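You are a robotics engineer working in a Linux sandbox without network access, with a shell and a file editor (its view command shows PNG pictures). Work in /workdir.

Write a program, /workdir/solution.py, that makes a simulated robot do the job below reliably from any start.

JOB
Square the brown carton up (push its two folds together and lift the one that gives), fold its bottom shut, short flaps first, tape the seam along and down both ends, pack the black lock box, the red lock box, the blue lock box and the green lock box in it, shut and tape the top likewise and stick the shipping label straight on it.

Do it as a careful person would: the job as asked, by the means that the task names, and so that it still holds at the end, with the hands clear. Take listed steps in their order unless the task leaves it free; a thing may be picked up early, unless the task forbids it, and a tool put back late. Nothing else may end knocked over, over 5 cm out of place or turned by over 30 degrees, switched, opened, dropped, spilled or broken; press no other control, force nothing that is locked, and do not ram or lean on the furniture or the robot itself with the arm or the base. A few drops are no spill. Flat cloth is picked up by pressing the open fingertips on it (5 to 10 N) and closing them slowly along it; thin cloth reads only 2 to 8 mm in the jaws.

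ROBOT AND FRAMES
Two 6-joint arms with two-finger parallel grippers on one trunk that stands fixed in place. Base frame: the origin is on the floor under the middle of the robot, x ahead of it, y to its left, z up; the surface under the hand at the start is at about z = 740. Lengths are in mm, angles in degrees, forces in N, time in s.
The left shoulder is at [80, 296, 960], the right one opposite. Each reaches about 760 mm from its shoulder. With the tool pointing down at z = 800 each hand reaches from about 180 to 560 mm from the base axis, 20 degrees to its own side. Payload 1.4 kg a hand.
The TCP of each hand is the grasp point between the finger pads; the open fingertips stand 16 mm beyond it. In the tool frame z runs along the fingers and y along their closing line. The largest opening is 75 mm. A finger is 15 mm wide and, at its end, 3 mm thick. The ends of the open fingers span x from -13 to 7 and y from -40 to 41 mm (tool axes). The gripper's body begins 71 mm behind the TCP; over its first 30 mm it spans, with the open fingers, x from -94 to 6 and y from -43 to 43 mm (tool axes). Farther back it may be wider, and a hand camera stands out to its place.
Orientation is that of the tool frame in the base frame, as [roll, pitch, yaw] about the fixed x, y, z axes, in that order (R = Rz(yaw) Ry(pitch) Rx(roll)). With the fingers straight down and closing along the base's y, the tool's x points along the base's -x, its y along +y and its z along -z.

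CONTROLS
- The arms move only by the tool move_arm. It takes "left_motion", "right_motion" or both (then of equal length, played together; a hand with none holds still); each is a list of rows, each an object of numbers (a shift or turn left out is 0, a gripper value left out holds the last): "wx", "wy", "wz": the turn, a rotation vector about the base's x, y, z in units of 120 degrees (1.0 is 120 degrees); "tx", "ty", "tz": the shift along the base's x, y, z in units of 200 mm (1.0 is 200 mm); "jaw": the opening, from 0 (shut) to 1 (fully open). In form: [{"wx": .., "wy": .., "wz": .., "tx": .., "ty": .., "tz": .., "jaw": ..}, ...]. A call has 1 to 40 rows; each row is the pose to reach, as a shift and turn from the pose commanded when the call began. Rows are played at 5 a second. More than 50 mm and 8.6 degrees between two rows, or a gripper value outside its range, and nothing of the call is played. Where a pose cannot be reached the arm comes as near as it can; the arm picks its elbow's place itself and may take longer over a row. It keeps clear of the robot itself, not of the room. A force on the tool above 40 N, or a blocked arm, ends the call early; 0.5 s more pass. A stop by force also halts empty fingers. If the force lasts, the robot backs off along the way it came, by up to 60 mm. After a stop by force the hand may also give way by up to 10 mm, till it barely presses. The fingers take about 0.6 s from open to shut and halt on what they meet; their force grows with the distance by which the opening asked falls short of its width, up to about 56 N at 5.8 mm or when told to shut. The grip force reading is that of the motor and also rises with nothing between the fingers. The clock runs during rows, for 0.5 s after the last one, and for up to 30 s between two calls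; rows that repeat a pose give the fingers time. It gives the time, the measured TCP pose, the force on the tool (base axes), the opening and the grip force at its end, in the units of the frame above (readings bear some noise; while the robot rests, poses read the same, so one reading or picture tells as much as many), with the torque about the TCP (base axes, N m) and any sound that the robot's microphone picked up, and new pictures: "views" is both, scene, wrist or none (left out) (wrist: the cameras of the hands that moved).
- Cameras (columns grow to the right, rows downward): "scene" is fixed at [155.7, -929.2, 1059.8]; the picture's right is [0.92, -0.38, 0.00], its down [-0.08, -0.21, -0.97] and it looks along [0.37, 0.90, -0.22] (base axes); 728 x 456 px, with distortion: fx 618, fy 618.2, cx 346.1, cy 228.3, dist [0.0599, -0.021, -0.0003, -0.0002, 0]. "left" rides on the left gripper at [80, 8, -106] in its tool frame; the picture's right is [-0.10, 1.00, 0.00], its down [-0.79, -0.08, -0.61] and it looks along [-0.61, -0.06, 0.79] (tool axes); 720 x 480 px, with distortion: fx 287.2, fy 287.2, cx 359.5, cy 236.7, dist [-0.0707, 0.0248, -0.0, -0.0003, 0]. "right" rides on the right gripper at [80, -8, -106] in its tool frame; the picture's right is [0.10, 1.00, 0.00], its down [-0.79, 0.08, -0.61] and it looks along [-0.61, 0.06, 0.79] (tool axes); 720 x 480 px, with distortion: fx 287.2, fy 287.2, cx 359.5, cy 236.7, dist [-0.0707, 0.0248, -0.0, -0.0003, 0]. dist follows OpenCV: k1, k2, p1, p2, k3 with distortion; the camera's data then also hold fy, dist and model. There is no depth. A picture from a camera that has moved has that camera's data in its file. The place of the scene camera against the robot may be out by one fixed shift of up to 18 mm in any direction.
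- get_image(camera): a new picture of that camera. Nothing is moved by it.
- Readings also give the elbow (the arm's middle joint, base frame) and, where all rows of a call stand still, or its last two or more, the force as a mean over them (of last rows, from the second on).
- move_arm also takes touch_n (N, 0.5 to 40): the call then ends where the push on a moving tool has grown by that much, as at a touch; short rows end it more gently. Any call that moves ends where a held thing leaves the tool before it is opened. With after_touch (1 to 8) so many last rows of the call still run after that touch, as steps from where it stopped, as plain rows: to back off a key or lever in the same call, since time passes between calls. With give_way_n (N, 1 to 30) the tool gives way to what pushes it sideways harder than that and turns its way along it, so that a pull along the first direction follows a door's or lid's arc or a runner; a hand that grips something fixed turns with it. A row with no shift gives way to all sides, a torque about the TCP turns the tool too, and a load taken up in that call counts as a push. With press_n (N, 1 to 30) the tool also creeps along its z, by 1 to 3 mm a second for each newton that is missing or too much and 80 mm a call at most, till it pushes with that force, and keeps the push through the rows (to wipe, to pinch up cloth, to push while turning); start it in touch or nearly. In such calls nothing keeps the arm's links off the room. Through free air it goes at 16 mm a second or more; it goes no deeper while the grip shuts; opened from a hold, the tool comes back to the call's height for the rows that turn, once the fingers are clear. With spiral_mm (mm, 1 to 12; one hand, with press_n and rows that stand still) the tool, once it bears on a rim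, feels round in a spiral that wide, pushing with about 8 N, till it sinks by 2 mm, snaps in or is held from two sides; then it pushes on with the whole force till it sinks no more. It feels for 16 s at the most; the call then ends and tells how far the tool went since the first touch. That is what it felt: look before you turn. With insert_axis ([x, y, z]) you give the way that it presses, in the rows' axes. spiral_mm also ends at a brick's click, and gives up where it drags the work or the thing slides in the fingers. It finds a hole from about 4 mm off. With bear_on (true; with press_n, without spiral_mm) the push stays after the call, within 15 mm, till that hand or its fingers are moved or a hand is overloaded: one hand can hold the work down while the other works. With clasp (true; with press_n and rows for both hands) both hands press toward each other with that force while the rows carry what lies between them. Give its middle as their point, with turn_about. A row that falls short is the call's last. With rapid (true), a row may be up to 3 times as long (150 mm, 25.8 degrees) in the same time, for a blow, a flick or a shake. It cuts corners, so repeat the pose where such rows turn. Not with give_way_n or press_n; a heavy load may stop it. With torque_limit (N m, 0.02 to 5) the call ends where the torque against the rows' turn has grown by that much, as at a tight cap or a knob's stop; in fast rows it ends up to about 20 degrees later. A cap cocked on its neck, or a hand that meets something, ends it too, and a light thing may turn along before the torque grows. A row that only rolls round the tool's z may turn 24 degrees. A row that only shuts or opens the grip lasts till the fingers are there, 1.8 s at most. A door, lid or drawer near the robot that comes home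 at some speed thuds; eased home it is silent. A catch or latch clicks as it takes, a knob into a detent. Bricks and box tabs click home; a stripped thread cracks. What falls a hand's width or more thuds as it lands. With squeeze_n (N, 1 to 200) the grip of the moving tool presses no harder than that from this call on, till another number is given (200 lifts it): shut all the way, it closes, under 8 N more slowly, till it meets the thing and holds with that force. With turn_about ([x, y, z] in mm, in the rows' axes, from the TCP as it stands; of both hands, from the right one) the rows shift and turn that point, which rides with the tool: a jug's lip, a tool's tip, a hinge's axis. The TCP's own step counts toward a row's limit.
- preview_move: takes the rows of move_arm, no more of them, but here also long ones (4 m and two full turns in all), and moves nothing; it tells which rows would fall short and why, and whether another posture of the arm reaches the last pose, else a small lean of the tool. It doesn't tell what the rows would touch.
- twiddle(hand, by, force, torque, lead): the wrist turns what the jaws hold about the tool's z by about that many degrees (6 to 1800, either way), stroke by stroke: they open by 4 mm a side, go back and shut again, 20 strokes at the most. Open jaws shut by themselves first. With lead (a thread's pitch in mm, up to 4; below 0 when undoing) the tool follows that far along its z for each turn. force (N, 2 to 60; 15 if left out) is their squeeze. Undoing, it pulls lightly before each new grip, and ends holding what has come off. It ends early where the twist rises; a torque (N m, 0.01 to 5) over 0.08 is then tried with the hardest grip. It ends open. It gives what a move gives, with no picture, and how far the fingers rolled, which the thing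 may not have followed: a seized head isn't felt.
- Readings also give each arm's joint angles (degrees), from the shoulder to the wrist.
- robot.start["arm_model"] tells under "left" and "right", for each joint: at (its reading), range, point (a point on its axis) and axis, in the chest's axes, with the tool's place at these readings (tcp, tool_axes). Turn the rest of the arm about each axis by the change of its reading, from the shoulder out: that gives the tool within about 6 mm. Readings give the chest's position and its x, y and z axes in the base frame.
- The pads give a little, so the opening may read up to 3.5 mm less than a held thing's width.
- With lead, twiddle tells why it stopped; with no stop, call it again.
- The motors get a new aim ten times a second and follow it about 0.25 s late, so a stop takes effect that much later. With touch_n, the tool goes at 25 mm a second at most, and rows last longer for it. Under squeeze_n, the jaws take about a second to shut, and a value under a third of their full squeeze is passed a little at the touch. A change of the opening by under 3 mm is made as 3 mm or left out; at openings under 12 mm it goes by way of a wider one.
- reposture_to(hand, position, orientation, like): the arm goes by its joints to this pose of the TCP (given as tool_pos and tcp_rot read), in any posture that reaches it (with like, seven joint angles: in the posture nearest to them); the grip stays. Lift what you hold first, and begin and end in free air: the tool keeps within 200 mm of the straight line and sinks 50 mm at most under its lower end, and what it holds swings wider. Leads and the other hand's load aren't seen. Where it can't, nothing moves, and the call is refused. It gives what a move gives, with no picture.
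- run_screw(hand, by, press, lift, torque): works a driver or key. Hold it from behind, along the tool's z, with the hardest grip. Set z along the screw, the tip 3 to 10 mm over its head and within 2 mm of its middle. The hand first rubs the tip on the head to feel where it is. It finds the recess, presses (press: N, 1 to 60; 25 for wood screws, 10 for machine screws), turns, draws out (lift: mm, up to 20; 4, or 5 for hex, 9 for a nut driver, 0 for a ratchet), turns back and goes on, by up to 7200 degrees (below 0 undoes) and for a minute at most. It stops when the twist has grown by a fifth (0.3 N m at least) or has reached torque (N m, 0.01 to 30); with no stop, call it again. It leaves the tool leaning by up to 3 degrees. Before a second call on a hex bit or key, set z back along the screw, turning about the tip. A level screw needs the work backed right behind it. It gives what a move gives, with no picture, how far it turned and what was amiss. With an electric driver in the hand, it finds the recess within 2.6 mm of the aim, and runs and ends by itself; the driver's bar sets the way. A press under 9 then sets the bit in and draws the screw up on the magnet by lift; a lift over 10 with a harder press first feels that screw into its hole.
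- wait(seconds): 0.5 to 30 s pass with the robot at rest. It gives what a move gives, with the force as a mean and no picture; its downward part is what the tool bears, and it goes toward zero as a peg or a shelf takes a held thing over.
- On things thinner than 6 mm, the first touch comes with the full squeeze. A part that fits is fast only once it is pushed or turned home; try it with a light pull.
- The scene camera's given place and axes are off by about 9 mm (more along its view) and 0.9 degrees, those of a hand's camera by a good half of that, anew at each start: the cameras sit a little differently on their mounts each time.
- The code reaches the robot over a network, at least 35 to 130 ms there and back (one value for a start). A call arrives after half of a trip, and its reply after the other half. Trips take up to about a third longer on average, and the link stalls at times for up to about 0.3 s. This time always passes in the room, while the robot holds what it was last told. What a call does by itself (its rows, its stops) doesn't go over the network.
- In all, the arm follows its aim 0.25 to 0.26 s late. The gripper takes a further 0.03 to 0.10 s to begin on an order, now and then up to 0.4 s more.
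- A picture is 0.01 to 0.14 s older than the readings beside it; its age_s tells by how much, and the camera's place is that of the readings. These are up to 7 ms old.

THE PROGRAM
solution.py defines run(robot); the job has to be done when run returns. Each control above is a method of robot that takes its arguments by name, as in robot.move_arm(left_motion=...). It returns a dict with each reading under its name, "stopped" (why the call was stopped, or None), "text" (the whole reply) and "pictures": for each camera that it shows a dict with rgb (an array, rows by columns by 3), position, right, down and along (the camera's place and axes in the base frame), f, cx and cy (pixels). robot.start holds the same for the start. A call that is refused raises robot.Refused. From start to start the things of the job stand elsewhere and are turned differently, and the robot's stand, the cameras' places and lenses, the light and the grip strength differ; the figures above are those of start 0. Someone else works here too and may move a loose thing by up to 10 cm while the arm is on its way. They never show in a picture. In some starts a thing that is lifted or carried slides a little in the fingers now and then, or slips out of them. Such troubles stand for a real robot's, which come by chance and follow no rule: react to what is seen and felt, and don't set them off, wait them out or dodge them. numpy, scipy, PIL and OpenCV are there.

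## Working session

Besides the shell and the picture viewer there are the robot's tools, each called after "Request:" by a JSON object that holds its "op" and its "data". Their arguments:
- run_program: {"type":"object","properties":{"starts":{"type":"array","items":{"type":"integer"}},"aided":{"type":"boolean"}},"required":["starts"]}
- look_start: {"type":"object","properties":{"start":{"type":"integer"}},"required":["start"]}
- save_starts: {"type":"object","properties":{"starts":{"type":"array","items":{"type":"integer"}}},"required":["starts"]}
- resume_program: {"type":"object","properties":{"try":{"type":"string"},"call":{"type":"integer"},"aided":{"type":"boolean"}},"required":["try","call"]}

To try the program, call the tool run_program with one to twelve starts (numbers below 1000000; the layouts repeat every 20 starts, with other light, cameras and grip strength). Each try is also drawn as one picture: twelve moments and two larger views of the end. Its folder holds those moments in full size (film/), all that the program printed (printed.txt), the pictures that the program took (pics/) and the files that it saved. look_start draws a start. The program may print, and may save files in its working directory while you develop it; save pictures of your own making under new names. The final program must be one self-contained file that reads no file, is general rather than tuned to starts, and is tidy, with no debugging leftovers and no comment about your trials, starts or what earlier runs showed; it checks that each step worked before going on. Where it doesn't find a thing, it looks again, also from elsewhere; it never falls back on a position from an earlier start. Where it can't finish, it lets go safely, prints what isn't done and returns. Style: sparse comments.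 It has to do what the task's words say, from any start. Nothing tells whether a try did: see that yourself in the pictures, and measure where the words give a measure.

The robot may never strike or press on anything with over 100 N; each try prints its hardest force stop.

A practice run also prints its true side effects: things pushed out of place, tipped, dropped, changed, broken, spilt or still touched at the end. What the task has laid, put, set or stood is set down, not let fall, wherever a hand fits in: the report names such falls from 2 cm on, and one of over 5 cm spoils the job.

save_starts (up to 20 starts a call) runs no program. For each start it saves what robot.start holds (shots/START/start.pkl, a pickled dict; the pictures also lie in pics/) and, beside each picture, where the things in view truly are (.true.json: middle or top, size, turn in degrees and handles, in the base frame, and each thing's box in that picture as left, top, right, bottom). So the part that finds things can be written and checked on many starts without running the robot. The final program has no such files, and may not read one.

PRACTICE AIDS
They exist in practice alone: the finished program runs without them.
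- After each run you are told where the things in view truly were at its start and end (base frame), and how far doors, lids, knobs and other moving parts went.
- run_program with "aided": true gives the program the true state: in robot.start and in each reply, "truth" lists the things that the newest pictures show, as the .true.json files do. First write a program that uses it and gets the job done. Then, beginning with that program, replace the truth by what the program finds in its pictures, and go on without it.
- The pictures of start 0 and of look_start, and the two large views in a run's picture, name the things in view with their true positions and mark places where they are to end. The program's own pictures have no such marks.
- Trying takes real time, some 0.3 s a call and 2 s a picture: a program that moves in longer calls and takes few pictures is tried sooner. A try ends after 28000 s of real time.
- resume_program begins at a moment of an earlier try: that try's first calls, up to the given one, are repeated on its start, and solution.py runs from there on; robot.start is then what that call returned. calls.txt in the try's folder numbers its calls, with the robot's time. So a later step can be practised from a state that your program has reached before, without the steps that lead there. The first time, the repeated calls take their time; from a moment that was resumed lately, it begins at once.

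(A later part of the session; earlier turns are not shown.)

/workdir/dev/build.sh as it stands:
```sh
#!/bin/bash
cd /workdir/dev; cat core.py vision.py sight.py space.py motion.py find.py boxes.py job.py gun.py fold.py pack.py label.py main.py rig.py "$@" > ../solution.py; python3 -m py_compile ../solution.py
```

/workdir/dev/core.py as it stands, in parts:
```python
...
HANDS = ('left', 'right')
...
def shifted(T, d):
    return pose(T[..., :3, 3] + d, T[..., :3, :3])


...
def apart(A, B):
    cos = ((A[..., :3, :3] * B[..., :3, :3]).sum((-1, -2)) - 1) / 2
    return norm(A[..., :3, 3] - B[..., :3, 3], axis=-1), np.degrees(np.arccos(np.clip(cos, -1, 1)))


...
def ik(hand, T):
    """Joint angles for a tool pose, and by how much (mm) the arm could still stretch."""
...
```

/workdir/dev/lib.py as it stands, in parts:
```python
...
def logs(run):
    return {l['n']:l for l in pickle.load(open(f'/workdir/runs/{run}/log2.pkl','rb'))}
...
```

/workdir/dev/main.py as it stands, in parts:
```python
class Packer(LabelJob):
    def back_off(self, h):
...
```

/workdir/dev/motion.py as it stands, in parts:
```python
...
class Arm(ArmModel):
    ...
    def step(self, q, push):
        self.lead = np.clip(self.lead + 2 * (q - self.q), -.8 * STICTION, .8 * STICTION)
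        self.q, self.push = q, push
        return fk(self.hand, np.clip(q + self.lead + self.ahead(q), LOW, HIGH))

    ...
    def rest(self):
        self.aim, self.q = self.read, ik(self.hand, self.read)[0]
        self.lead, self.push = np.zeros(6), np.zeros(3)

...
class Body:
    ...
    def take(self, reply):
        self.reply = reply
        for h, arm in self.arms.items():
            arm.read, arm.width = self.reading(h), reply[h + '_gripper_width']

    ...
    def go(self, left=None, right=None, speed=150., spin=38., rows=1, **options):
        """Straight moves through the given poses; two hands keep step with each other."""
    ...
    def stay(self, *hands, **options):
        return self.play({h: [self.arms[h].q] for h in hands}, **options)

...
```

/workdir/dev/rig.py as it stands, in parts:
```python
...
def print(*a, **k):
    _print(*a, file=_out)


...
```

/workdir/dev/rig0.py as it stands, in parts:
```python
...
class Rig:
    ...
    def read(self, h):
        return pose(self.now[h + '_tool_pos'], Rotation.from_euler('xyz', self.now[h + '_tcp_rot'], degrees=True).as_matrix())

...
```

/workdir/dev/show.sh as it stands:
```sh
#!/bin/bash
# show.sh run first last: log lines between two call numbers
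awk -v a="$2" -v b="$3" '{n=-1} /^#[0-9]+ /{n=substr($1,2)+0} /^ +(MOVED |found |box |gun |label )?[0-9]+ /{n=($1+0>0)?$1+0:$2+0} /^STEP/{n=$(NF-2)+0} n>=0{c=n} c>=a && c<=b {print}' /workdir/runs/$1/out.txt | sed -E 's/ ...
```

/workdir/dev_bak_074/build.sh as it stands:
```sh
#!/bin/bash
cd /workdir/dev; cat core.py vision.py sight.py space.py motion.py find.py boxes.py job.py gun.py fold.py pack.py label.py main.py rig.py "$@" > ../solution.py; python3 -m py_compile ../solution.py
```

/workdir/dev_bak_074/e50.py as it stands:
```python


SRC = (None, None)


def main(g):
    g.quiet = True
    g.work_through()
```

```bash
cd /workdir; dev/show.sh 085_start247 100 150; echo; dev/show.sh 085_start251 125 160
```

```text
 100 draw -3.7 2.8 K [448.9 -123.7 861.2] yaw 44.7 bb=44 rw=90
 101 draw -3.7 3.1 K [448.9 -123.7 861.2] yaw 44.7 bb=44 rw=90
 102 draw -3.7 3.4 K [448.9 -123.7 861.2] yaw 44.7 bb=44 rw=90
 105 let go K [450.2 -124 861.2] yaw 44.1 bb=24 rw=89
 108 [-1.8 -2.9 -3.3] K [449.5 -125 861.2] yaw 44.2 bb=41 rw=89
 109 [-2 -3.3 -6.2] K [449.1 -125 861.2] yaw 44.1 bb=58 rw=89
 110 [-2.3 -0.9 -6] K [449.1 -125 861.2] yaw 44.1 bb=81 rw=89
 112 held [0.1 0.1 -15.5] K [449.1 -125 861.2] yaw 44.1 rw=89
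 found 113 carton [449.2 -124.1 860.5] 44.7 shear -0.7 [90 90 90 90] [(0.99, 1653)] err [-0.5 -0.1 -0.8 0.6]
 K [449.2 -125 861.3] yaw 44.0 rb=90
 stays [-0.7 -2 -0.3] 0.91 635
 found 114 blue tape gun [481.3 -498.6 49.3] [(0.91, 635)] err [0.6 4.3 0.3] 
 in hand gun [2.7 -0.1 -2.1]
 gun 116 21.9 ('err', array([0 , 2 , 2.8]), 0.8, 0) F [-0 0.5 -0.5]
 in hand gun [2.8 -0.2 -1.8]
 gun 118 21.9 ('err', array([0.6, -0.9, 0.4]), 24.0, 90) F [-0.4 -0.3 0.3]
 119 -140 -62 0 F [-0 -0.4 -0.2] err [0.2 2.1 -4.3] bias [0 0 -4.5] trim [-0.1 -1.2 2.6] slid 0.1 K [449.2 -125 861.2] yaw 44.1 rb=90
 120 -134 -62 0 F [-0 0.1 -0.2] err [-0.4 -1.5 -1.2] bias [0 0 -4.5] trim [0.1 -0.3 3.3] slid 0.1 K [449.2 -125 861.2] yaw 44.1 rb=90
 121 -127 -62 0 F [1.4 -0.4 -0.8] err [0.2 -0.3 1.2] bias [0.2 0 -4.5] trim [0.1 -0.1 2.5] slid 0.3 K [449.2 -125 861.2] yaw 44.1 rb=90
 122 -125 -62 0 F [5.6 -0.3 -0.5] err [-3.3 -0.8 1.3] bias [-2.8 0 -4.5] trim [0.1 0.3 1.8] slid -0.6 K [449.2 -125 861.2] yaw 44.1 rb=90
#123 | l [419.8 -100.1 908.9] err [1.6 -3.1 -0.9] F [-0 0.6 -18.1] w 39.8 | r [538.8 -216.9 855.7] err [-0.2 -1.4 -4.6] F [-4.2 3.7 0.5] w 21.9 heard: rip
 123 -125 -45 0 F [5.5 0.4 0.5] err [0 1.5 -2.8] bias [-2.8 0 -4.5] trim [0.1 -0.6 3.5] slid -1.2 K [449.2 -125 861.2] yaw 44.1 rb=90
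#124 | l [420.2 -99.7 909.1] err [2 -2.7 -0.7] F [0 0.5 -18.2] w 39.8 | r [538.4 -216.8 873.6] err [-1.7 -1.5 -5.4] F [-4.2 3.6 0.5] w 21.9 heard: rip
 124 -125 -28 0 F [5.6 0.4 0.5] err [0.4 1.7 -1.9] bias [-2.4 0 -4.5] trim [0.1 -1.6 4.6] slid -1.2 K [449.2 -125 861.2] yaw 44.1 rb=90
#125 | l [420 -99.9 909.1] err [1.9 -2.9 -0.7] F [0.1 0.5 -18.2] w 39.8 | r [538.6 -216.2 896.3] err [-1.9 -1.9 -0.8] F [-3.4 4.3 -0.6] w 21.9 heard: rip
 125 -125 -11 0 F [5.5 -0.7 -0.6] err [0.3 1.1 3.8] bias [-2.4 0 -4.5] trim [0.1 -2.3 2.3] slid -1.2 K [449.2 -125 861.2] yaw 44.1 rb=90
#126 | l [433.7 -112.2 950.5] err [15.6 -15.2 40.7] F [-2.5 2.3 -22.4] w 40.0 | r [522.1 -221.6 876.1] err [-19.6 -7 -19.7] F [1.3 0.8 1.6] w 21.9 stopped: stopped in row 6 (left hand): the arm was blocked (hand on somet
Trouble with folding and taping the bottom: stopped in row 6 (left hand): the arm was blocked (hand on something outside); the commanded pose is now the measured one
TROUBLE at 126
#127 | r [538.9 -218.9 883.5] err [16.8 2.6 7.4] F [-1.2 -0.7 -0.8] w 21.9
 MOVED 128 brown carton [-8 9 0] 0 90
#128 | l [416.6 -93.8 937.3] err [-3.6 3.5 -19.2] F [-0.9 1.1 3.4] w 40.0
#129 | l [407 -82.7 988.3] err [-13.2 14.6 -43.7] F [1 -1 3.9] w 39.8
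#130 | l [406.7 -82.8 988.1] err [-13.5 14.5 -43.9] F [1 -1 3.9] w 39.8 | r [533.3 -226 907.3] err [20.8 4.6 9] F [-1.5 -1 -1.4] w 21.9
#131 | l [406.7 -83 988.5] err [-13.5 14.3 -43.5] F [1.2 -1.1 3.8] w 39.8 | r [532.8 -224.9 986.4] err [20.4 5.6 18] F [-0.6 -0.4 -3.1] w 21.9 heard: snap
#132 | l [326.1 -4.5 1035] err [-13.5 12 -38.4] F [-0.9 1.7 13.4] w 39.8 | r [241 -84.1 975.2] err [10.4 -1.5 5.3] F [1.6 -2 5] w 21.9
 inspect 132 [(0.82, 1517), (0.53, 954), (0.66, 1379), (0.94, 2030), (0.47, 762), (0.82, 1520)] (array([435.7, -114.2, 43.3, -0.6, 50 , 85.1, 53.2, 90.9]), 0.94, 2038.85, False, 75.0)
 K [435.4 -112.7 861.1] yaw 43.0 bb=53 fb=53 lb=88 rb=88 rw=89
#133 | l [325.9 -4.9 1035] err [-13.7 11.6 -38.4] F [-0.8 1.7 13.3] w 39.8 | r [619.1 -412.2 817.6] err [0.9 9.1 12.7] F [-1.6 -3.2 3.4] w 21.9
#134 | r [620.5 -413.5 783.3] err [2.3 7.8 13.4] F [-1.8 -3.2 3.5] w 21.9
 MOVED 135 blue tape gun [-4 0 -10] 0 4
#135 | r [473.3 -541.7 764] err [3.1 -0 13.4] F [0.6 -2.4 5.8] w 21.9
 MOVED 136 blue tape gun [4 -6 -9] 1 0
#136 | r [473.4 -541.4 764.2] err [3.3 0.3 13.6] F [0.4 -2.4 6.1] w 49.9
#137 | r [455.7 -559.1 820.8] err [5 4.1 13.5] F [0.8 -3.4 4.4] w 49.9
#138 | l [325.5 -5 1034.9] err [-14.1 11.5 -38.5] F [-0.8 1.8 13.4] w 39.8 | r [422.8 -484.9 941.1] err [6.9 2.1 16.7] F [0.9 -1.1 -6.9] w 49.9
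 found 138 blue tape gun [488.5 -498 52.9] [(0.96, 1140)] err [-0.2 4 -0.2] 
#139 | l [232 340.6 938.8] err [-13.7 10.6 -35.7] F [0.4 -4.4 34.3] w 39.8 | r [252.9 -328.4 992.9] err [7.2 1.6 18.4] F [2.9 -1 -15.5] w 49.9
STEP 4 folding and taping the bottom 139 370.9 49
#140 | l [322.8 -3.3 1023.5] err [-13.4 13.1 -35.8] F [-0.1 0.6 11.4] w 39.8 | r [384.6 -146.5 1053.5] err [8.4 4.8 19.6] F [1.3 1.5 -6.4] w 49.9
 found 140 carton [436.9 -111.4 860.5] 43.6 shear -1.7 [53 84 51 91] [(0.93, 3423)] err [1 0.4 -0.7 0.6]
 K [435.4 -112.7 861.2] yaw 43.0 bb=53 fb=53 lb=88 rb=88 rw=89
 pinch 0 40.6 [1 90 80 90 12.9] [13.2]
long [(40.55, 0)]
#141 | l [351.2 23.1 911.6] err [-12.5 14.3 -41] F [37 -22.1 -11.7] w 29.9 | r [394.5 -71.7 1014.1] err [6.7 3.1 20.2] F [2.8 0.4 2] w 0.0
 stays [1.2 -0.2 -0.6] 0.73 1719
 found 141 carton [436.9 -111.4 860.5] 43.6 shear -1.7 [53 84 51 91] [(0.73, 1719)] err [0.8 0.4 -0.7 0.6]
 K [435.5 -112.8 861.2] yaw 43.0 bb=53 fb=53 lb=88 rb=88 rw=89
 MOVED 142 brown carton [14 -15 0] -1 90
#142 | l [401.1 -19.5 905.9] err [-12.5 12.5 -38.7] F [28.9 -18.3 -8.5] w 29.9 | r [437.4 -113.7 964] err [7.7 4.6 21] F [1.7 0.3 1.4] w 0.0
 MOVED 143 brown carton [12 -4 0] 6 90
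#143 | l [402.2 -18.9 905.7] err [-11.4 13.1 -38.9] F [27.4 -17.6 -8] w 0.0 | r [443.7 -110.3 930.2] err [14.1 8 32.2] F [0.7 -0.1 -4.5] w 0.0
 143 foot [0.7 -0.1 -4.5] 0.0 K [456.9 -128 861.3] yaw 47.6 bb=60 fb=71 lb=89 rb=88
#144 | l [397.1 -11.7 877.5] err [-16.5 20.3 -67.1] F [25.7 -16.2 -10.7] w 0.0 | r [443.6 -110.3 930.2] err [14 7.9 32.2] F [0.7 -0.1 -4.5] w 0.0
Trouble with folding and taping the bottom: the first long flap is not in the fingers
TROUBLE at 144
#145 | l [400.6 -15 890.3] err [-13 17.1 -54.3] F [25.5 -16.5 -7.4] w 0.0 | r [443.4 -110.2 929.5] err [13.8 8 31.5] F [0.2 -0.3 -0.6] w 0.0
#146 | l [392.2 -7.8 921] err [-9.8 14.8 -40.5] F [27.5 -17.6 -8.3] w 0.0
#147 | l [391.5 -6.6 1040.8] err [-10.6 16 -41.3] F [29.7 -19 -7.8] w 0.0
#148 | l [391.3 -6.8 1041.5] err [-10.7 15.8 -40.6] F [29.7 -19 -7.7] w 0.0 | r [395.6 -78.5 944.5] err [5.1 5.4 19] F [1.8 -1.1 2] w 0.0
#149 | l [391.5 -6.9 1041.8] err [-10.6 15.7 -40.3] F [29.9 -19.1 -7.8] w 0.0 | r [395.7 -79.7 1034.3] err [5.2 4.2 23.6] F [2.4 0 1.2] w 0.0
#150 | l [312.3 8.5 1035.9] err [-15 12.1 -37.6] F [-0.8 1.7 13.6] w 0.0 | r [303.4 -170 1092.7] err [7.3 2.9 19.2] F [3.1 2.1 -9.4] w 0.0
 inspect 150 [(0.92, 3505), (0.63, 2184), (0.8, 2772), (0.92, 3522), (0.51, 1258), (0.83, 3108)] (array([457 , -127.6, 48.9, -0.7, 55.3, 78.7, 52 , 87.7]), 0.92, 3522.40, False, 75.0)
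 K [455.1 -129.5 861.2] yaw 48.0 bb=53 fb=53 lb=88 rb=88 rw=89

 125 draw -3.8 2.6 K [413.9 -99.3 861.2] yaw 44.7 bb=44 rw=90
 126 draw -3.8 2.9 K [413.8 -99.5 861.2] yaw 44.6 bb=44 rw=90
 129 let go K [414.6 -100.8 861.2] yaw 43.9 bb=24 rw=90
 132 [-1.9 -2.8 -3.2] K [413.5 -102 861.2] yaw 44.0 bb=42 rw=90
 133 [-1.6 -3.9 -6.6] K [413.2 -102 861.2] yaw 44.1 bb=57 rw=90
 134 [-1.3 -1.8 -6.6] K [413.1 -102 861.2] yaw 44.1 bb=82 rw=90
 136 held [-0.7 1.2 -14.9] K [413.3 -102 861.2] yaw 44.1 rw=90
 found 137 carton [413.9 -101.3 860.5] 44.4 shear -0.6 [90 90 90 90] [(0.99, 1719)] err [0.2 0.3 -0.8 0.2]
 K [413.2 -102 861.3] yaw 44.0 rb=90
 stays [0.6 -1.4 0.4] 0.86 687
 found 138 blue tape gun [122.7 -534.9 -16.4] [(0.86, 687)] err [1.7 2.6 0.5] 
 in hand gun [5.3 0.5 0.3]
 gun 140 21.9 ('err', array([-2.1, 1.2, 0.9]), -0.0, 0) F [0.8 -0.3 -1.3]
 in hand gun [6.2 0.5 -1.6]
 gun 142 21.9 ('err', array([0.6, -0.3, 3.5]), 49.4, 90) F [-0.1 -0.2 0.1]
 143 -140 -62 0 F [-0.1 0.1 -0.1] err [-1.8 0.1 -2.3] bias [-0 0 -4.5] trim [1.1 -0.1 1.4] slid 3.4 K [413.2 -102 861.2] yaw 44.1 rb=90
 144 -134 -62 0 F [-0.1 0.3 0.4] err [3 0.7 -2.1] bias [0 0 -4.5] trim [-0.8 -0.5 2.6] slid 3.4 K [413.2 -102 861.2] yaw 44.1 rb=90
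 145 -127 -62 0 F [1.3 -0.1 -0] err [0.7 0.4 -0.6] bias [0.7 0 -4.5] trim [-0.8 -0.7 3] slid 3.5 K [412.6 -101.7 861.2] yaw 43.9 rb=90
 146 -125 -62 0 F [5.8 -0.5 -0.1] err [-4.9 0.3 0.2] bias [-2.3 0 -4.5] trim [-0.8 -0.9 2.9] slid 1.8 K [412.7 -101.4 861.2] yaw 44.0 rb=90
 147 -125 -45 0 F [5.6 0.7 1.5] err [-0.8 1.5 -3.1] bias [-3.1 0 -4.5] trim [-0.8 -1.8 4.8] slid 0.6 K [412.7 -101.4 861.2] yaw 44.0 rb=90
#148 | l [383.5 -78.4 909.5] err [1.3 -3 -0.2] F [0 1 -18.1] w 39.9 | r [501.8 -193.6 875] err [-3 -2 -5.3] F [-4.1 3.7 1.2] w 21.9 heard: rip
 148 -125 -28 0 F [5.5 0.3 1.2] err [0 1.8 -0.5] bias [-3 0 -4.5] trim [-0.8 -2.9 5.1] slid 0.6 K [412.7 -101.4 861.2] yaw 44.0 rb=90
#149 | l [383.5 -78.4 909.5] err [1.3 -3.1 -0.2] F [0 1 -18.1] w 39.9 | r [502.6 -192.6 894.5] err [-3 -1.7 -3.1] F [-3.9 3.9 0.3] w 21.9 heard: rip
 149 -125 -11 0 F [5.5 0 0.3] err [0.2 0.5 2] bias [-3 0 -4.5] trim [-0.8 -3.2 3.9] slid 0.6 K [412.7 -101.4 861.2] yaw 44.0 rb=90
#150 | l [399.4 -90.3 947.9] err [17.2 -15 38.2] F [-3.5 3 -22.2] w 40.1 | r [483.4 -198.5 880.7] err [-23 -7.1 -16.6] F [1.9 1.4 0.3] w 21.9 stopped: stopped in row 6 (left hand): the arm was blocked (hand on something 
Trouble with folding and taping the bottom: stopped in row 6 (left hand): the arm was blocked (hand on something outside); the commanded pose is now the measured one
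TROUBLE at 150
#151 | l [394.3 -84.4 932.6] err [-0.3 0 0.2] F [0.2 -0.2 -0] w 40.1 | r [500.4 -195.1 887.7] err [17 3.4 7] F [-1.4 -0.9 -0.6] w 21.9
#152 | l [377 -69.7 936.1] err [-8.1 4.7 -17.4] F [1.8 -1.4 1.2] w 40.1
#153 | l [369.3 -59.4 993.5] err [-15.8 15 -38.3] F [3.5 -3.2 2.2] w 40.1
#154 | r [493.7 -201.5 911.5] err [19.8 6.1 8.5] F [-1.7 -1.4 -0.8] w 21.9
#155 | l [369.5 -59.3 994.5] err [-15.7 15.1 -37.3] F [3.7 -3.5 2] w 40.1 | r [494.1 -200.8 987.5] err [20.3 6.7 14.6] F [-1.1 -0.7 -2.3] w 21.9
#156 | l [288.1 22.6 1041.2] err [-18.3 14.2 -32.3] F [0.4 1.2 11.4] w 40.1 | r [151.7 -106 984.9] err [10.3 1.6 5.9] F [2.1 -6.9 10.4] w 21.9 heard: snap
 inspect 156 [(0.89, 1486), (0.64, 1108), (0.75, 1472), (0.99, 1882), (0.5, 758), (0.89, 1494)] (array([410.1, -102.2, 43.7, -1.1, 55 , 72.2, 53.1, 91.3]), 0.97, 1955.87, False, 75.0)
 K [408.9 -99.2 861.1] yaw 43.4 bb=53 fb=53 lb=87 rb=87 rw=90
#157 | l [288.1 22.3 1041.3] err [-18.3 13.9 -32.1] F [0.4 1.3 11.4] w 40.1 | r [260.7 -615 812.6] err [11 12.8 7.7] F [-16.2 5.7 10.5] w 21.9
#158 | r [259.8 -617 774.7] err [10.2 10.9 4.8] F [-16.7 6.2 11] w 21.9
#159 | r [82.5 -537.5 761.9] err [3.5 4.6 12.1] F [-9.4 0.8 18.5] w 21.9
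 MOVED 160 blue tape gun [-4 -7 -9] 2 0
#160 | r [82.2 -538.8 761.7] err [3.1 3.3 11.9] F [-9.7 1.4 19.4] w 49.8
```

```bash
cd /workdir; cat dev/lib.py | head -90; sed -n 1,200p dev/rig.py | head -120
```

```text
import pickle, json, glob, sys, os
exec(open('/workdir/dev/core.py').read()); exec(open('/workdir/dev/vision.py').read()); exec(open('/workdir/dev/sight.py').read())
np.set_printoptions(precision=1, suppress=True, linewidth=200)
def arms_of(par):
    A={h:ArmModel(h) for h in HANDS}
    for h in HANDS: A[h].par=par[h]
    return A
def load_views(f, arms=None):
    out=[]
    for d in pickle.load(open(f,'rb')):
        v=View.__new__(View); v.__dict__.update(d)
        if arms and v.hand: v.T=arms[v.hand].camera(v.read,v.told)
        out.append(v)
    return out
def truth0(s):
    T={}
    for c in ['scene','left','right']:
        for t in json.load(open(f'/workdir/shots/{s%20}/pics/000_{c}.true.json'))['things']: T[t['name']]=t
    return T
def mosaic(views,z,step=1.,lo=(50,-700),hi=(950,560)):
    G=level_grid(z,step,lo,hi); S=[v.sample(G) for v in views]
    I=np.array([np.where(m[...,None],a,np.nan) for a,m in S],np.float32)
    import warnings; warnings.simplefilter('ignore')
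    return np.nan_to_num(np.nanmedian(I,0)).astype(np.uint8), G
exec(open('/workdir/dev/space.py').read()); exec(open('/workdir/dev/motion.py').read())
def shots(run):
    out={}
    for (n,h),d in pickle.load(open(f'/workdir/runs/{run}/shots.pkl','rb')).items():
        f=f'/workdir/runs/{run}/c{n:03d}_{h}.png'
        if not os.path.exists(f): continue
        v=View.__new__(View); v.__dict__.update(d)
        v.rgb=np.ascontiguousarray(cv2.imread(f)[...,::-1]); v.free=np.full(v.rgb.shape[:2],255,np.uint8)
        v.hide(v.read,finger_hulls(d['width']),7); v.free[355:]=0
        out[n,h[0]]=v
    return out
def logs(run):
    return {l['n']:l for l in pickle.load(open(f'/workdir/runs/{run}/log2.pkl','rb'))}
def plane(v,T,xr,yr,step=.25,tick=10,label=''):
    x,y=np.meshgrid(np.arange(xr[0],xr[1],step),np.arange(yr[1],yr[0],-step))
    im=v.sample(apply(T,np.dstack([x,y,0*x])))[0][...,::-1].copy()
    o=im.copy()
    for a in range(int(np.ceil(xr[0]/tick))*tick,xr[1],tick):
        u=int((a-xr[0])/step); cv2.line(o,(u,0),(u,o.shape[0]),(255,255,0),1)
    for a in range(int(np.ceil(yr[0]/tick))*tick,yr[1],tick):
        u=int((yr[1]-a)/step); cv2.line(o,(0,u),(o.shape[1],u),(255,255,0),1)
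    im=cv2.addWeighted(im,.8,o,.2,0)
    for a in range(int(np.ceil(xr[0]/tick/2))*tick*2,xr[1],tick*2): cv2.putText(im,str(a),(int((a-xr[0])/step)+1,10),0,.35,(0,255,255),1)
    for a in range(int(np.ceil(yr[0]/tick/2))*tick*2,yr[1],tick*2): cv2.putText(im,str(a),(0,int((yr[1]-a)/step)-1),0,.35,(0,255,255),1)
    cv2.putText(im,label,(30,im.shape[0]-6),0,.5,(0,255,255),1)
    return im
def sheet(ims,cols,out='/workdir/v/m.png'):
    H=max(i.shape[0] for i in ims); W=max(i.shape[1] for i in ims)
    M=np.zeros(((len(ims)+cols-1)//cols*H,cols*W,3),np.uint8)
    for k,i in enumerate(ims):
        r,c=divmod(k,cols); M[r*H:r*H+i.shape[0],c*W:c*W+i.shape[1]]=i
    cv2.imwrite(out,M)
class NoRobot:
    start={'left_tool_pos':[317,236,955],'left_tcp_rot':[180,0,180],'right_tool_pos':[317,-99,961],'right_tcp_rot':[180,0,180]}
def model():
    b=Body(NoRobot)
    for a in b.arms.values(): a.par[:]=0; a.par[12:18]=ArmModel.MEAN[12:18]
    return b
for _f in ('find','boxes','job','gun','fold','pack','label','main'): exec(open(f'/workdir/dev/{_f}.py').read())
def job():
    b=Packer(NoRobot)
    for a in b.arms.values(): a.par[:]=0; a.par[12:18]=ArmModel.MEAN[12:18]
    return b
def true_carton(l,end='bottom'):
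    s=open('/workdir/dev/rig.py').read(); ns=dict(globals())
    exec('class D:\n'+s[s.index('    def truth(self)'):s.index('    def state(self')],ns)
    d=ns['D'](); d.reply=l['reply']; return d.carton_true(end)
def draw(im,v,pts,col=(0,255,255),closed=True):
    pts=np.asarray(pts,float); pts=np.r_[pts,pts[:1]] if closed else pts
    for a,b in zip(pts[:-1],pts[1:]):
        u=v.project(np.linspace(a,b,12)); u=u[u[:,0]>-5e3]
        if len(u)>1: cv2.polylines(im,[(u*16).astype(np.int32)],False,col,1,cv2.LINE_AA,4)
def draw_carton(im,v,K,flaps=(0,0,0,0),col=(0,255,255)):
    for side,a in zip(SIDES,flaps):
        h=(LONG if side%180==0 else WIDE)/2
        draw(im,v,apply(K@flap_pose(side,a),[[0,2-h,0],[0,2-h,FLAP],[0,h-2,FLAP],[0,h-2,0]]),col)
        draw(im,v,apply(K@flap_pose(side,0),[[0,-h,0],[0,-h,-TALL],[0,h,-TALL],[0,h,0]]),col)
def draw_box(im,v,B,col=(255,0,255)):
    draw(im,v,apply(B,[[x*47.5,y*28,36] for x,y in ((1,1),(1,-1),(-1,-1),(-1,1))]),col)


import pickle, time, copy, threading, os
np.set_printoptions(precision=1, suppress=True, linewidth=200, legacy='1.25')
_out = open('out.txt', 'a', buffering=1)
_print = print
LIMIT = [1500]


def _watch():
    while time.process_time() < LIMIT[0]:
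        time.sleep(5)
    _print('watchdog', flush=True)
    os._exit(3)


threading.Thread(target=_watch, daemon=True).start()


def print(*a, **k):
    _print(*a, file=_out)


class Dev:
    """Logging and resuming."""
    quiet = False

    def resume(self, src=None, cal=None):
        self.log, self.shots = [], {}
        if src and os.path.exists(f'/workdir/runs/{src}/log2.pkl'):
            self.log = [l for l in pickle.load(open(f'/workdir/runs/{src}/log2.pkl', 'rb')) if l['reply']['time'] <= self.reply['time'] + .01]
            for h in HANDS:
                self.arms[h].__dict__.update(copy.deepcopy(self.log[-1]['arms'][h]))
            self.__dict__.update(copy.deepcopy(self.log[-1].get('memo', {})))
            self.count = self.log[-1]['n']
        elif src:
            old = [l for l in pickle.load(open(f'/workdir/runs/{src}/log.pkl', 'rb')) if l[2]['time'] <= self.reply['time'] + .01]
            self.count = old[-1][0]
            for h in HANDS:
                arm = self.arms[h]
                arm.aim = old[-1][1][h]
                arm.lead = ik(h, arm.aim)[0] - arm.q
        else:
            self.count = 0
        if cal:
            for h, p in pickle.load(open(f'/workdir/dev/{cal}.pkl', 'rb')).items():
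                self.arms[h].par = p
        Body.take(self, self.reply)
        self.blocks.update(FURNITURE)
        self.__dict__.setdefault('known', {}).update({t['name']: t for t in self.reply.get('truth', [])})
        self.t0 = time.time()
        print('resumed', self.count, self.reply['time'])
        return self

    def take(self, reply):
        before = {h: self.arms[h].read for h in HANDS}
        Body.take(self, reply)
        self.count += 1
        for t in reply.get('truth', []):
            was = self.__dict__.setdefault('known', {}).get(t['name'])
            if was and 'pivot' not in t and 'inside' not in t['name'] and norm(np.subtract(t['centre'], was['centre'])) > 9 and not any(s in t['name'] for s in (str(self.carrying), 'label' * (self.left.load is not None) or '?')):
                print('   MOVED', self.count, t['name'], np.subtract(t['centre'], was['centre']), round(wrap(t.get('yaw', 0) - was.get('yaw', 0))), t.get('tilt'))
        self.__dict__.setdefault('known', {}).update({t['name']: t for t in reply.get('truth', [])})
        extra = [k + ': ' + str(v) for k, v in reply.items() if v and not any(s in k for s in (
            'tool_pos', 'tcp_rot', 'force', 'torque', 'width', 'joint', 'elbow', 'chest', 'text', 'time', 'truth', 'pictures'))]
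        s = f"#{self.count} t={reply['time']} ({time.time() - self.t0:.0f})"
        for h, a in self.arms.items():
            if apart(before[h], a.read)[0] > .25 or np.any(a.push):
                p = apply(a.now, a.point)
                s += f" | {h[0]} {p} err {p - apply(a.goal, a.point)} F {a.exerted()} w {a.width}"
        if not self.quiet or extra:
            print(s, *extra)
        memo = {k: v for k, v in self.__dict__.items() if k in getattr(self, 'MEMO', ())}
        self.log.append({'n': self.count, 'arms': {h: copy.deepcopy(a.__dict__) for h, a in self.arms.items()}, 'memo': copy.deepcopy(memo),
                         'reply': {k: v for k, v in reply.items() if k not in ('pictures', 'text')}})
        for h in reply.get('pictures') or {}:
            if h in HANDS:
                self.shots[self.count, h] = {k: v for k, v in self.view(h).__dict__.items() if k not in ('rgb', 'free')} | {'width': self.arms[h].width}
                cv2.imwrite(f'c{self.count:03d}_{h}.png', reply['pictures'][h]['rgb'][..., 2::-1])
            else:
                cv2.imwrite(f'c{self.count:03d}_{h}.png', reply['pictures'][h]['rgb'][..., 2::-1])

    def save(self):
        pickle.dump(self.log, open('log2.pkl', 'wb'))
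        pickle.dump(self.shots, open('shots.pkl', 'wb'))

    def truth(self):
        return {t['name'].replace('brown carton ', ''): t for t in self.reply.get('truth', [])}

    def carton_true(self, end='bottom'):
        T, P, Q = self.truth(), [], []
        s = 1 if end == 'bottom' else -1
        for n, t in T.items():
            w = n.split()
            if n == 'brown carton':
                P.append([-76.5, 0, 0]); Q.append(t['centre'])
            elif 'pivot' in t and w[0] in ('front', 'back', 'left', 'right'):
                c = {'front': [-76.5, 0, 46], 'back': [76.5, 0, 46], 'left': [0, 111.5, 42], 'right': [0, -111.5, 42]}[w[0]]
                P.append([c[0], c[1], c[2] * {'wall': 0, 'bottom': 1, 'top': -1}[w[1]]]); Q.append(t['centre' if w[1] == 'wall' else 'pivot'])
        if len(P) < 3:
            return None
        P, Q = np.array(P, float) * [s, 1, s], np.array(Q, float)
        R = Rotation.align_vectors(Q - Q.mean(0), P - P.mean(0))[0].as_matrix()
        return pose(Q.mean(0) - R @ P.mean(0), R)

    def state(self, *a):
        T, K = self.truth(), self.carton_true()
        print('    ', *a, K is not None and f"K {K[:3, 3]} yaw {bearing(K[:3, 1]) - 90:.1f}" + (f" z {K[:3, 2].round(2).tolist()}" if abs(K[2, 2]) < .9995 else ''),
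              *[''.join(w[0] for w in k.split()[:2]) + '=' + str(round(t['now'])) for k, t in sorted(T.items()) if 'now' in t and (abs(t['now']) > 2.5 and k not in ('back wall', 'left wall'))])


class Rig(Dev, Packer):
    MEMO = ("seam", "bias", "trim", "end", "grip", "flaps", "below", 'carton', 'blocks', 'gun', 'boxes', 'label', 'notes', 'start', 'known', 'top', 'flat', 'shear',
            'leaflet', 'home', 'work', 'gauge', 'rest', 'todo', 'packed', 'zone', 'carrying', 'gun_used', 'stage', 'seat', 'sounds', 'labelled', 'taped')
    first, last = 0, 99

    def do(self, first=0, last=99):
        self.first, self.last, self.quiet = first, last, True
        self.taped = max(self.taped, (first > 4) + (first > 7))
        self.work_through()
```

```bash
cd /workdir; cat > /tmp/a.py <<'E'
exec(open('/workdir/dev/lib.py').read())
for run,ns in (('085_start247',range(111,130)),('085_start251',range(148,153))):
    L=logs(run)
    for n in ns:
        l=L[n]; r=l['reply']; a=l['arms']['left']; b=l['arms']['right']
        print(n, r['time'], 'L aim-read', a['aim'][:3,3]-a['read'][:3,3], round(apart(a['aim'],a['read'])[1],1), r['left_contact_force'], r['left_tool_pos'], '| R', b['aim'][:3,3]-b['read'][:3,3], r['right_contact_force'], r['stopped'] or '')
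    print()
E
python3 /tmp/a.py; grep -n "126" runs/085_start247/calls.txt | head -5 | cut -c1-600
```

```text
111 305.1 L aim-read [ -67.2   77.9 -123.2] 28.8 [1.1, 0.5, 18.2] [403.1, -90.1, 919.1] | R [ -4.4 -18.4 -37.9] [-4.9, 0.2, 12.7] 
112 306.4 L aim-read [ -67.3   78.1 -123.3] 28.9 [0.1, 0.9, 17.8] [403.2, -90.3, 919.2] | R [ 1.8 -3.5  8.3] [6.4, 1.6, 0.3] 
113 309.3 L aim-read [ -67.6   78.1 -123.4] 29.0 [1.0, -1.0, 18.3] [403.5, -90.3, 919.3] | R [-3.9 -0.  -0.3] [3.0, -0.2, 2.8] 
114 314.6 L aim-read [ -67.7   78.3 -123.4] 29.0 [2.0, -0.9, 17.2] [403.6, -90.5, 919.3] | R [ 2.  -1.3 -2.8] [-4.1, 5.4, 1.4] 
115 316.4 L aim-read [ -67.7   78.3 -123.4] 29.0 [0.7, -0.2, 17.7] [403.6, -90.5, 919.3] | R [-0.7  6.1 -8.6] [-1.1, -1.7, 2.3] 
116 318.1 L aim-read [ -67.7   78.3 -123.4] 29.1 [1.2, 0.3, 16.7] [403.6, -90.5, 919.3] | R [-1.4  6.4 -8.2] [-1.9, 1.2, 3.1] 
117 319.9 L aim-read [ -67.7   78.3 -123.4] 29.1 [0.3, 0.5, 16.9] [403.6, -90.5, 919.3] | R [13.4  4.2 33.2] [-1.3, 1.0, -6.6] 
118 326.7 L aim-read [ -67.7   78.4 -123.4] 29.1 [0.9, -0.8, 16.4] [403.6, -90.6, 919.3] | R [ 5.   5.7 44.7] [10.5, -2.4, -1.3] 
119 328.4 L aim-read [ -94.7  110.6 -144.1] 38.2 [0.4, 0.1, 20.9] [401.8, -89.9, 912.5] | R [ 7.3  4.6 41.9] [7.3, -2.7, -2.0] 
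120 329.4 L aim-read [ -94.8  110.7 -144.1] 38.2 [0.2, -0.4, 20.8] [401.8, -89.9, 912.5] | R [ 6.5  4.1 41.2] [6.6, -2.1, -2.1] 
121 330.5 L aim-read [ -91.   106.1 -142.3] 37.0 [0.0, 0.5, 18.9] [402.5, -89.3, 912.6] | R [-2.9 14.  31.5] [13.1, -3.4, -0.8] 
122 332.1 L aim-read [ -81.2   95.6 -137. ] 34.0 [0.4, 0.5, 19.6] [404.3, -89.7, 913.3] | R [-33.6  39.2  13.6] [11.3, -6.5, -2.9] 
123 333.4 L aim-read [ -81.4   96.3 -137.1] 34.1 [-1.1, 0.7, 19.5] [404.2, -90.6, 913.3] | R [-30.2  36.1  15.9] [-0.8, -2.0, -7.3] 
124 334.8 L aim-read [ -81.7   96.1 -137.3] 34.1 [-0.2, 0.5, 19.2] [404.6, -90.2, 913.5] | R [-29.   36.8  15.4] [-1.1, -3.5, -7.0] 
125 336.2 L aim-read [ -81.6   96.2 -137.3] 34.1 [0.2, -0.3, 20.0] [404.4, -90.4, 913.5] | R [-29.7  39.2  11.4] [-3.4, -3.0, -8.2] 
126 338.4 L aim-read [-110.   122.5 -181.9] 46.9 [-3.9, 4.8, 4.9] [416.8, -101.4, 950.2] | R [10.4  8.6 60.4] [-0.5, 0.7, -2.4] stopped in row 6 (left hand): the arm was blocked (hand on something outside); the commanded pose is now the measured one
127 339.8 L aim-read [0.2 0.1 0. ] 0.2 [-3.2, 3.8, 1.6] [416.6, -101.5, 950.2] | R [ 1.   0.5 22.8] [-0.6, -0.6, -5.3] 
128 340.9 L aim-read [ 0.7 -0.5 17.9] 3.5 [3.5, -5.5, 0.9] [404.6, -88.2, 952.7] | R [ 1.   0.5 22.6] [-0.5, 0.0, -5.5] 
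129 342.9 L aim-read [ 12.  -12.3  49.3] 9.1 [-0.3, 0.5, -5.7] [395.8, -77.4, 1004.6] | R [ 1.   0.4 22.4] [-1.3, -0.1, -5.3] 

148 375.7 L aim-read [ -75.3   99.8 -133.7] 34.6 [0.3, -0.3, 20.4] [362.0, -72.4, 925.5] | R [-28.9  34.3  15.6] [-1.6, -2.8, -7.0] 
149 377.1 L aim-read [ -75.3   99.9 -133.7] 34.6 [-0.2, -0.4, 20.4] [362.0, -72.4, 925.5] | R [-28.8  36.2  13.9] [-2.1, -4.1, -7.9] 
150 379.4 L aim-read [-104.1  124.  -176.2] 47.2 [-1.3, 2.7, 2.6] [375.8, -81.8, 959.9] | R [14.1  8.6 55.3] [0.2, -0.2, -1.8] stopped in row 6 (left hand): the arm was blocked (hand on something outside); the commanded pose is now the measured one
151 380.8 L aim-read [ 0.2  0.  -0.2] 0.1 [-0.6, 1.2, 1.7] [375.6, -81.8, 960.1] | R [ 0.7  0.8 21.5] [1.7, -1.0, -3.4] 
152 381.9 L aim-read [ 4.5 -1.4 16. ] 3.6 [2.8, -4.8, 1.5] [359.3, -68.0, 963.9] | R [ 0.7  0.7 21.4] [2.7, -0.7, -4.5] 

126:126 338.4 s move_arm
```

```bash
cd /workdir; cat > /tmp/a.py <<'E'
exec(open('/workdir/dev/lib.py').read())
import glob
rows=[]
for f in sorted(glob.glob('/workdir/runs/08[1-5]_start*/log2.pkl')+glob.glob('/workdir/runs/07[0-9]_start*/log2.pkl')):
    run=f.split('/')[-2]; L=logs(run); best=None; seen=0
    for n,l in L.items():
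        for h in HANDS:
            a=l['arms'][h]; d=ik(h,a['aim'])[0]-ik(h,a['read'])[0]
            if l['reply']['stopped'] and 'blocked' in l['reply']['stopped']:
                if h=='left': print('BLOCK',run,n,l['reply']['stopped'][:50], 'prev', ik(h,L[n-1]['arms'][h]['aim'])[0]-ik(h,L[n-1]['arms'][h]['read'])[0], 'now aim-prev read', ik(h,a['aim'])[0]-ik(h,L[n-1]['arms'][h]['read'])[0])
                continue
            if best is None or abs(d).max()>best[0]: best=(abs(d).max(),n,h,d,apart(a['aim'],a['read']))
    rows.append((best[0],run,best[1:]))
for r in sorted(rows,key=lambda r:-r[0])[:14]: print(r[1],r[2][0],r[2][1],r[2][2],np.round(r[2][3]))
print(len(rows), np.percentile([r[0] for r in rows],[10,50,90]))
E
python3 /tmp/a.py; python3 - <<'E'
exec(open('/workdir/dev/lib.py').read())
L=logs('085_start247')
for n in (119,120,121,122,125,126): 
    a=L[n]['arms']['left']; print(n, ik('left',a['aim'])[0]-ik('left',a['read'])[0], ik('left',a['aim'])[0], L[n]['reply']['left_torque'])
print({k:v for k,v in L[126]['reply'].items() if k!='truth'})
E
```

```text
BLOCK 085_start247 126 stopped in row 6 (left hand): the arm was blocked  prev [-0.1  7.2  5.9 21.   0.1  0.1] now aim-prev read [-0.   7.4  6.7 24.8 -0.3  0.2]
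BLOCK 085_start251 150 stopped in row 6 (left hand): the arm was blocked  prev [-0.   6.8  5.9 21.9  0.2 -0.9] now aim-prev read [ 0.2  6.8  6.7 25.4 -0.4 -0.8]
085_start248 89 right [ -3.5 -14.3  86.  -30.8 -23.2 -29.1] [372.  43.]
081_start234 535 right [ 25.6 -25.9  42.  -40.3 -18.3 -84.8] [229. 119.]
081_start233 148 right [-13.1  27.2  -2.8  18.5 -18.9  56.8] [170.  91.]
082_start13 88 right [ -1.4 -14.8  35.3 -17.9   0.4  -1. ] [50.  3.]
074_start142 248 right [ -0.1  18.  -26.4  33.3   4.   -4.4] [98. 28.]
078_start121 333 left [-0.2  6.9  5.3 25.1  0.6  0. ] [197.  37.]
085_start252 144 left [ 0.1  7.5  5.8 24.7 -0.9 -0.2] [199.  38.]
081_start229 358 left [ 0.1  7.4  5.8 24.7  0.5 -0.2] [206.  38.]
085_start251 144 left [ 0.1  7.4  6.3 24.6  0.4 -0.7] [200.  38.]
081_start232 130 left [-0.1  7.3  6.1 24.3 -0.9 -0.4] [199.  38.]
085_start258 244 left [ 0.   7.7  6.3 24.3  1.8 -0.1] [203.  38.]
085_start247 120 left [-0.   7.6  6.5 24.1  0.2  0.2] [205.  38.]
078_start163 353 left [-0.3  7.8  5.6 23.9  0.1 -0.8] [202.  37.]
085_start255 353 left [ 0.   7.9  5.6 23.8  0.9 -0.4] [202.  37.]
65 [ 4.8 21.3 24.7]
119 [-0.   7.6  6.5 24.1  0.2  0.2] [ 49.2  29.6 120.2   8.6  91.5  -0. ] [-0.18, -0.24, -0.04]
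120 [-0.   7.6  6.5 24.1  0.2  0.2] [ 49.2  29.6 120.2   8.6  91.5  -0. ] [-0.17, -0.22, -0.08]
121 [ 0.   7.6  6.3 23.1  0.3  0.2] [ 49.1  29.6 120.    7.6  91.7  -0.1] [-0.21, -0.14, -0.01]
122 [-0.1  7.3  5.8 20.9  0.2  0.1] [ 49.   29.5 119.4   4.9  92.   -0.1] [-0.14, -0.02, -0.07]
125 [-0.1  7.2  5.9 21.   0.1  0.1] [ 49.   29.5 119.4   4.9  91.9  -0.1] [-0.11, -0.01, -0.1]
126 [ 0.1  9.1  6.5 31.4 -0.5  0.5] [ 49.2  29.6 120.2   8.7  91.5  -0. ] [0.01, -0.07, 0.03]
{'stopped': 'stopped in row 6 (left hand): the arm was blocked (hand on something outside); the commanded pose is now the measured one', 'time': 338.4, 'left_tool_pos': [416.8, -101.4, 950.2], 'left_tcp_rot': [176.6, 68.4, 129.5], 'left_contact_force': [-3.9, 4.8, 4.9], 'left_torque': [0.01, -0.07, 0.03], 'left_gripper_width': 40.0, 'left_finger_force': 0.8, 'left_joint angles': [49.0, 20.5, 0.0, 113.7, -22.7, 92.0, -0.5], 'left_elbow': [133.9, 215.1, 1207.0], 'right_tool_pos': [566.2, -237.4, 1071.8], 'right_tcp_rot': [179.8, 61.6, -137.7], 'right_contact_force': [-0.5, 0.7, -2.4], 'right_torque': [0.13, 0.1, 0.04], 'right_gripper_width': 21.9, 'right_finger_force': 54.8, 'right_joint angles': [-3.1, 18.7, 0.0, 79.4, 29.6, 51.1, -25.8], 'right_elbow': [165.0, -306.0, 1210.1], "left joints allow a turn about the tool's z of": [120.0, -120.0], "right joints allow a turn about the tool's z of": [140.0, -90.0], 'chest position': [-0.2, -0.0, 960.1], 'chest axes': [[1.0, 0.0001, 0.0], [-0.0001, 1.0, 0.0], [0.0, 0.0, 1.0]], 'heard': 'rip', 'stops so far': 1, 'stopped in row 6 (left hand)': 'the arm was blocked (hand on something outside); the commanded pose is now the measured one'}
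```

```bash
cd /workdir; cat dev/e50.py; sed -n 120,200p dev/rig.py; dev/show.sh 085_start250 112 135; dev/show.sh 085_start248 38 60
```

```text
SRC = (None, None)


def main(g):
    g.do()
        self.work_through()

    def survey(self):
        super().survey()
        self.frame()
        self.stay('left', 'right')

    def frame(self):
        """Turn and shift from the true frame into the calibrated one, from the things as first found."""
        P, Q = [], []
        for n, F in [(c + ' lock box', B) for c, B in self.boxes.items()] + [('shipping label', self.label), ('brown carton', self.flat), ('blue tape gun', self.gun)]:
            if n in self.known:
                P.append([*self.known[n]['centre'][:2], 0]); Q.append([*F[:2, 3], 0])
        P, Q = np.array(P), np.array(Q)
        R = turn(Z, rotvec(Rotation.align_vectors(Q - Q.mean(0), P - P.mean(0))[0].as_matrix())[2] * 0 + np.degrees(np.arctan2(np.cross(P - P.mean(0), Q - Q.mean(0))[:, 2].sum(), ((P - P.mean(0)) * (Q - Q.mean(0))).sum())))
        self.gauge = pose(Q.mean(0) - R @ P.mean(0), R)
        print('gauge', round(bearing(R[:, 0]), 2), (Q - P).mean(0)[:2], 'left over', np.abs(apply(self.gauge, P) - Q).max())

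    def against(self, name, F, shape, offset=0, period=360):
        t = {t['name']: t for t in self.reply.get('truth', [])}.get(name)
        fits = [(round(f[1], 2), round(f[2])) for f in getattr(shape, 'fits', [])]
        e = t and placing(F) - placing(self.gauge @ place([*t['centre'][:2], t['yaw'] + offset]))
        print('  found', self.count, name, placing(F), fits, 'err', t and np.r_[e[:2], wrap(e[2], period)], (t or {}).get('tilt') or '')

    def find_flat(self, *a, **k):
        r = super().find_flat(*a, **k); self.against('brown carton', self.flat, FLAT_CARTON, 90); return r

    def find_gun(self, *a, **k):
        r = super().find_gun(*a, **k); 'gauge' in self.__dict__ and self.against('blue tape gun', self.gun, GUN_PLATE if self.overturned else GUN); return r

    def find_box(self, c, *a, **k):
        r = super().find_box(c, *a, **k); self.against(c + ' lock box', self.boxes[c], BOX_TOP, 0, 180); return r

    def find_carton(self, *a, **k):
        r = super().find_carton(*a, **k)
        K, C = self.carton_true('top' if self.below < FLAP else 'bottom'), self.carton
        K = K is not None and self.gauge @ K
        print('  found', self.count, 'carton', C[:3, 3], round(bearing(C[:3, 1]) - 90, 1), 'shear', round(self.shear, 1), np.array(list(self.flaps.values())).round(),
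              [(round(f[1], 2), round(f[2])) for f in self.shape.fits], 'err', K is not False and np.r_[(C - K)[:3, 3], wrap(bearing(C[:3, 1]) - bearing(K[:3, 1]), 180)])
        self.state()
        return r

    def show_box(self, h, colour):
        t = self.truth().get(colour + ' lock box')
        B = self.arms[h].now @ inv(self.grip)
        print('   box', self.count, colour, self.arms[h].width, t and ('err', apply(B, 18 * Z) - apply(self.gauge, t['centre']), round(wrap(bearing(B[:3, 0]) - t['yaw'] - bearing(self.gauge[:3, 0]), 180), 1), t['tilt']), 'F', self.arms[h].exerted())

    def show_gun(self, held=True):
        t = self.truth().get('blue tape gun')
        if not held:
            return print('   flip', self.count, self.right.now[:3, 3], self.right.width, self.reply['right_finger_force'], t and (t['centre'], t['yaw'], t['tilt'], t['foot_top_z']), self.right.exerted())
        F = self.right.now @ inv(self.grip)
        print('   gun', self.count, self.right.width, t and ('err', apply(F, 29 * Z) - apply(self.gauge, t['centre']), round(wrap(bearing(F[:3, 0]) - t['yaw'] - bearing(self.gauge[:3, 0])), 1), t['tilt']), 'F', self.right.exerted())

    def show_label(self):
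        t, G = self.truth().get('shipping label'), self.label_place()
        print('   label', self.count, self.left.width, t and (apply(inv(G) @ self.gauge, t['centre']), round(wrap(t['yaw'] + bearing(self.gauge[:3, 0]) - bearing(G[:3, 0]), 180), 1), t['tilt'], np.array(t['foot_top_z']) - G[2, 3]), 'F', self.left.exerted() @ G[:3, :3])

    def show_packed(self):
        K, T = self.carton_true('top'), self.truth()
        at = lambda K, F: np.r_[(inv(K) @ F)[:2, 3], wrap(bearing((inv(K) @ F)[:3, 0]) - 90, 180)]
        K = K is not None and (K if K[:3, 0] @ self.carton[:3, 0] > 0 else K @ pose(R=turn(Z, 180)))
        for c in self.packed:
            t = T.get(c + ' lock box')
            print('   packed', c, at(self.carton, self.boxes[c]), 'true', t and K is not False and (at(K, place([*t['centre'][:2], t['yaw']])), t['centre'][2], t['tilt']))

    def wall_angle(self):
        return 180 - self.truth()['back wall']['now']


def run(robot):
    g = Rig(robot).resume(*SRC)
    try:
        main(g)
    except Failed as e:
        print('FAILED', e)
    except Exception:
        import traceback
        print(traceback.format_exc())
    finally:
        g.save()
 112 draw -3.6 2.3 K [420.4 -123.7 861.2] yaw 41.7 bb=44 rw=90
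 115 let go K [421.1 -124 861.2] yaw 41.6 bb=24 rw=90
 118 [-1.5 -3 -3.5] K [419.5 -125.6 861.2] yaw 41.8 bb=39 rw=90
 119 [-2.8 -2.1 -5.6] K [419.5 -125.8 861.2] yaw 41.7 bb=56 rw=90
 120 [-2.7 0.1 -5.3] K [419.4 -125.7 861.2] yaw 41.7 bb=79 rw=90
 122 held [0.8 -1.4 -16.7] K [419.5 -125.7 861.2] yaw 41.7 rw=90
 found 123 carton [423.4 -124.6 860.5] 41.2 shear -0.2 [90 90 89 90] [(0.97, 1663)] err [2.2 1.6 -0.8 -0.8]
 K [419.4 -125.8 861.3] yaw 41.6 rb=90
 stays [-0.5 -1.4 -0.1] 0.9 601
 found 124 blue tape gun [500 -437.1 60] [(0.9, 601)] err [-0.8 2.9 -0.3] 
 in hand gun [2.8 0 -1.9]
 gun 126 22.0 ('err', array([-2.9, 0.8, 2.2]), 0.7, 0) F [0.4 0.5 -0.6]
#127 | l [410.1 -109.5 941.8] err [15 -13.7 31.9] F [-1.9 1.7 -16.7] w 39.9 | r [626.1 -332.2 833.6] err [5.9 3.4 28.6] F [0.3 0.2 -2.2] w 0.0 stopped: stopped in row 5 (right hand): the held thing left the tool; the com
Trouble with folding and taping the bottom: stopped in row 5 (right hand): the held thing left the tool; the commanded pose is now the measured one
TROUBLE at 127
 inspect 135 [(0.84, 3150), (0.67, 2356), (0.86, 3127), (0.94, 3627), (0.46, 1534), (0.81, 3150)] (array([419.4, -123.7, 43.2, -0.9, 52.4, 85.2, 49 , 89.9]), 0.94, 3640.84, False, 75.0)
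 K [417.4 -123.3 861.2] yaw 41.9 bb=53 fb=53 lb=87 rb=87 rw=90
 found 38 brown carton [439.3 -114.4 20.5] [(0.96, 2294)] err [-2.1 -2.3 0.6] 
square [439.3 -114.4 20.5] [(15.575, 33)] [(15.0, 136)] 43.64
 found 39 brown carton [437.9 -115.6 21.8] [(0.89, 1084)] err None 
#41 | l [298.5 -127.4 747.4] err [1.8 1.5 7.4] F [0.7 -0.8 -14] w 0.0 left hand out of reach, approached as far as the arm can: row 2 (row 2: the arm would meet the robot's body; short by 18.0 mm and 3.0 degrees)
Trouble with squaring the carton up: an arm fell short of its aim
TROUBLE at 41
#43 left hand out of reach, approached as far as the arm can: row 1 (row 1: the arm would meet the robot's body; short by 12.0 mm and 0.0 degrees)
STEP 2 squaring the carton up 47 149.2 32
square [437.9 -115.6 21.8] [(13.40, 25)] [(14.78, 111)] 39.54
 found 48 brown carton [440.7 -108.5 20.5] [(0.91, 1215)] err [-0.6 3.6 0.6] 
#50 | l [292.1 -108.1 744.4] err [-7.2 10.6 4.4] F [3.5 -2.3 -16.5] w 0.0 left hand out of reach, approached as far as the arm can: row 3 (row 3: the arm would meet the robot's body; short by 14.0 mm and 2.0 degrees)
Trouble with squaring the carton up: an arm fell short of its aim
TROUBLE at 50
#52 | l [288.6 -107.3 740.8] err [8.4 -3.2 -26.5] F [-6.3 3.4 8.4] w 0.0 left hand out of reach, approached as far as the arm can: row 1 (row 1: the arm would meet the robot's body; short by 7.0 mm and 0.0 degrees)
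#53 left hand out of reach, approached as far as the arm can: row 1 (row 1: the arm would meet the robot's body; short by 17.0 mm and 0.0 degrees)
#56 | r [511.7 -366.3 958.1] err [266 -36.3 -16.3] F [-5.6 -0.2 23.9] w 0.0 left hand out of reach, approached as far as the arm can: row 1 (row 1: the arm would meet the robot's body; short by 19.0 mm and 7.0 degrees)
RECOVERY failed 56
#58 left hand out of reach, approached as far as the arm can: row 1 (row 1: the arm would meet the robot's body; short by 12.0 mm and 0.0 degrees)
#59 left hand out of reach, approached as far as the arm can: row 1 (row 1: the arm would meet the robot's body; short by 17.0 mm and 0.0 degrees)
```

```bash
cd /workdir; cat > dev/e56.py <<'E'


SRC = ('085_start247', None)


def main(g):
    for h in HANDS:
        arm = g.arms[h]
        arm.rest()
        arm.aim = arm.step(arm.q, arm.push)
        try:
            r = g.robot.reposture_to(hand=h, position=arm.aim[:3, 3].tolist(), orientation=Rotation.from_matrix(arm.aim[:3, :3]).as_euler('xyz', degrees=True).tolist(),
                                     like=list(g.reply[h + '_joint angles']))
            g.take(r)
            print(r['text'])
        except g.robot.Refused as e:
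            print('refused', e)
    g.stay(*HANDS, hold=3)
    for h in HANDS:
        g.back_off(h)
    g.stay(*HANDS, hold=3)
    for h in HANDS:
        g.go(**{h: shifted(g.arms[h].goal, 20 * Z)}, hold=3)
E
dev/build.sh e56.py
```

```text
(no output)
```

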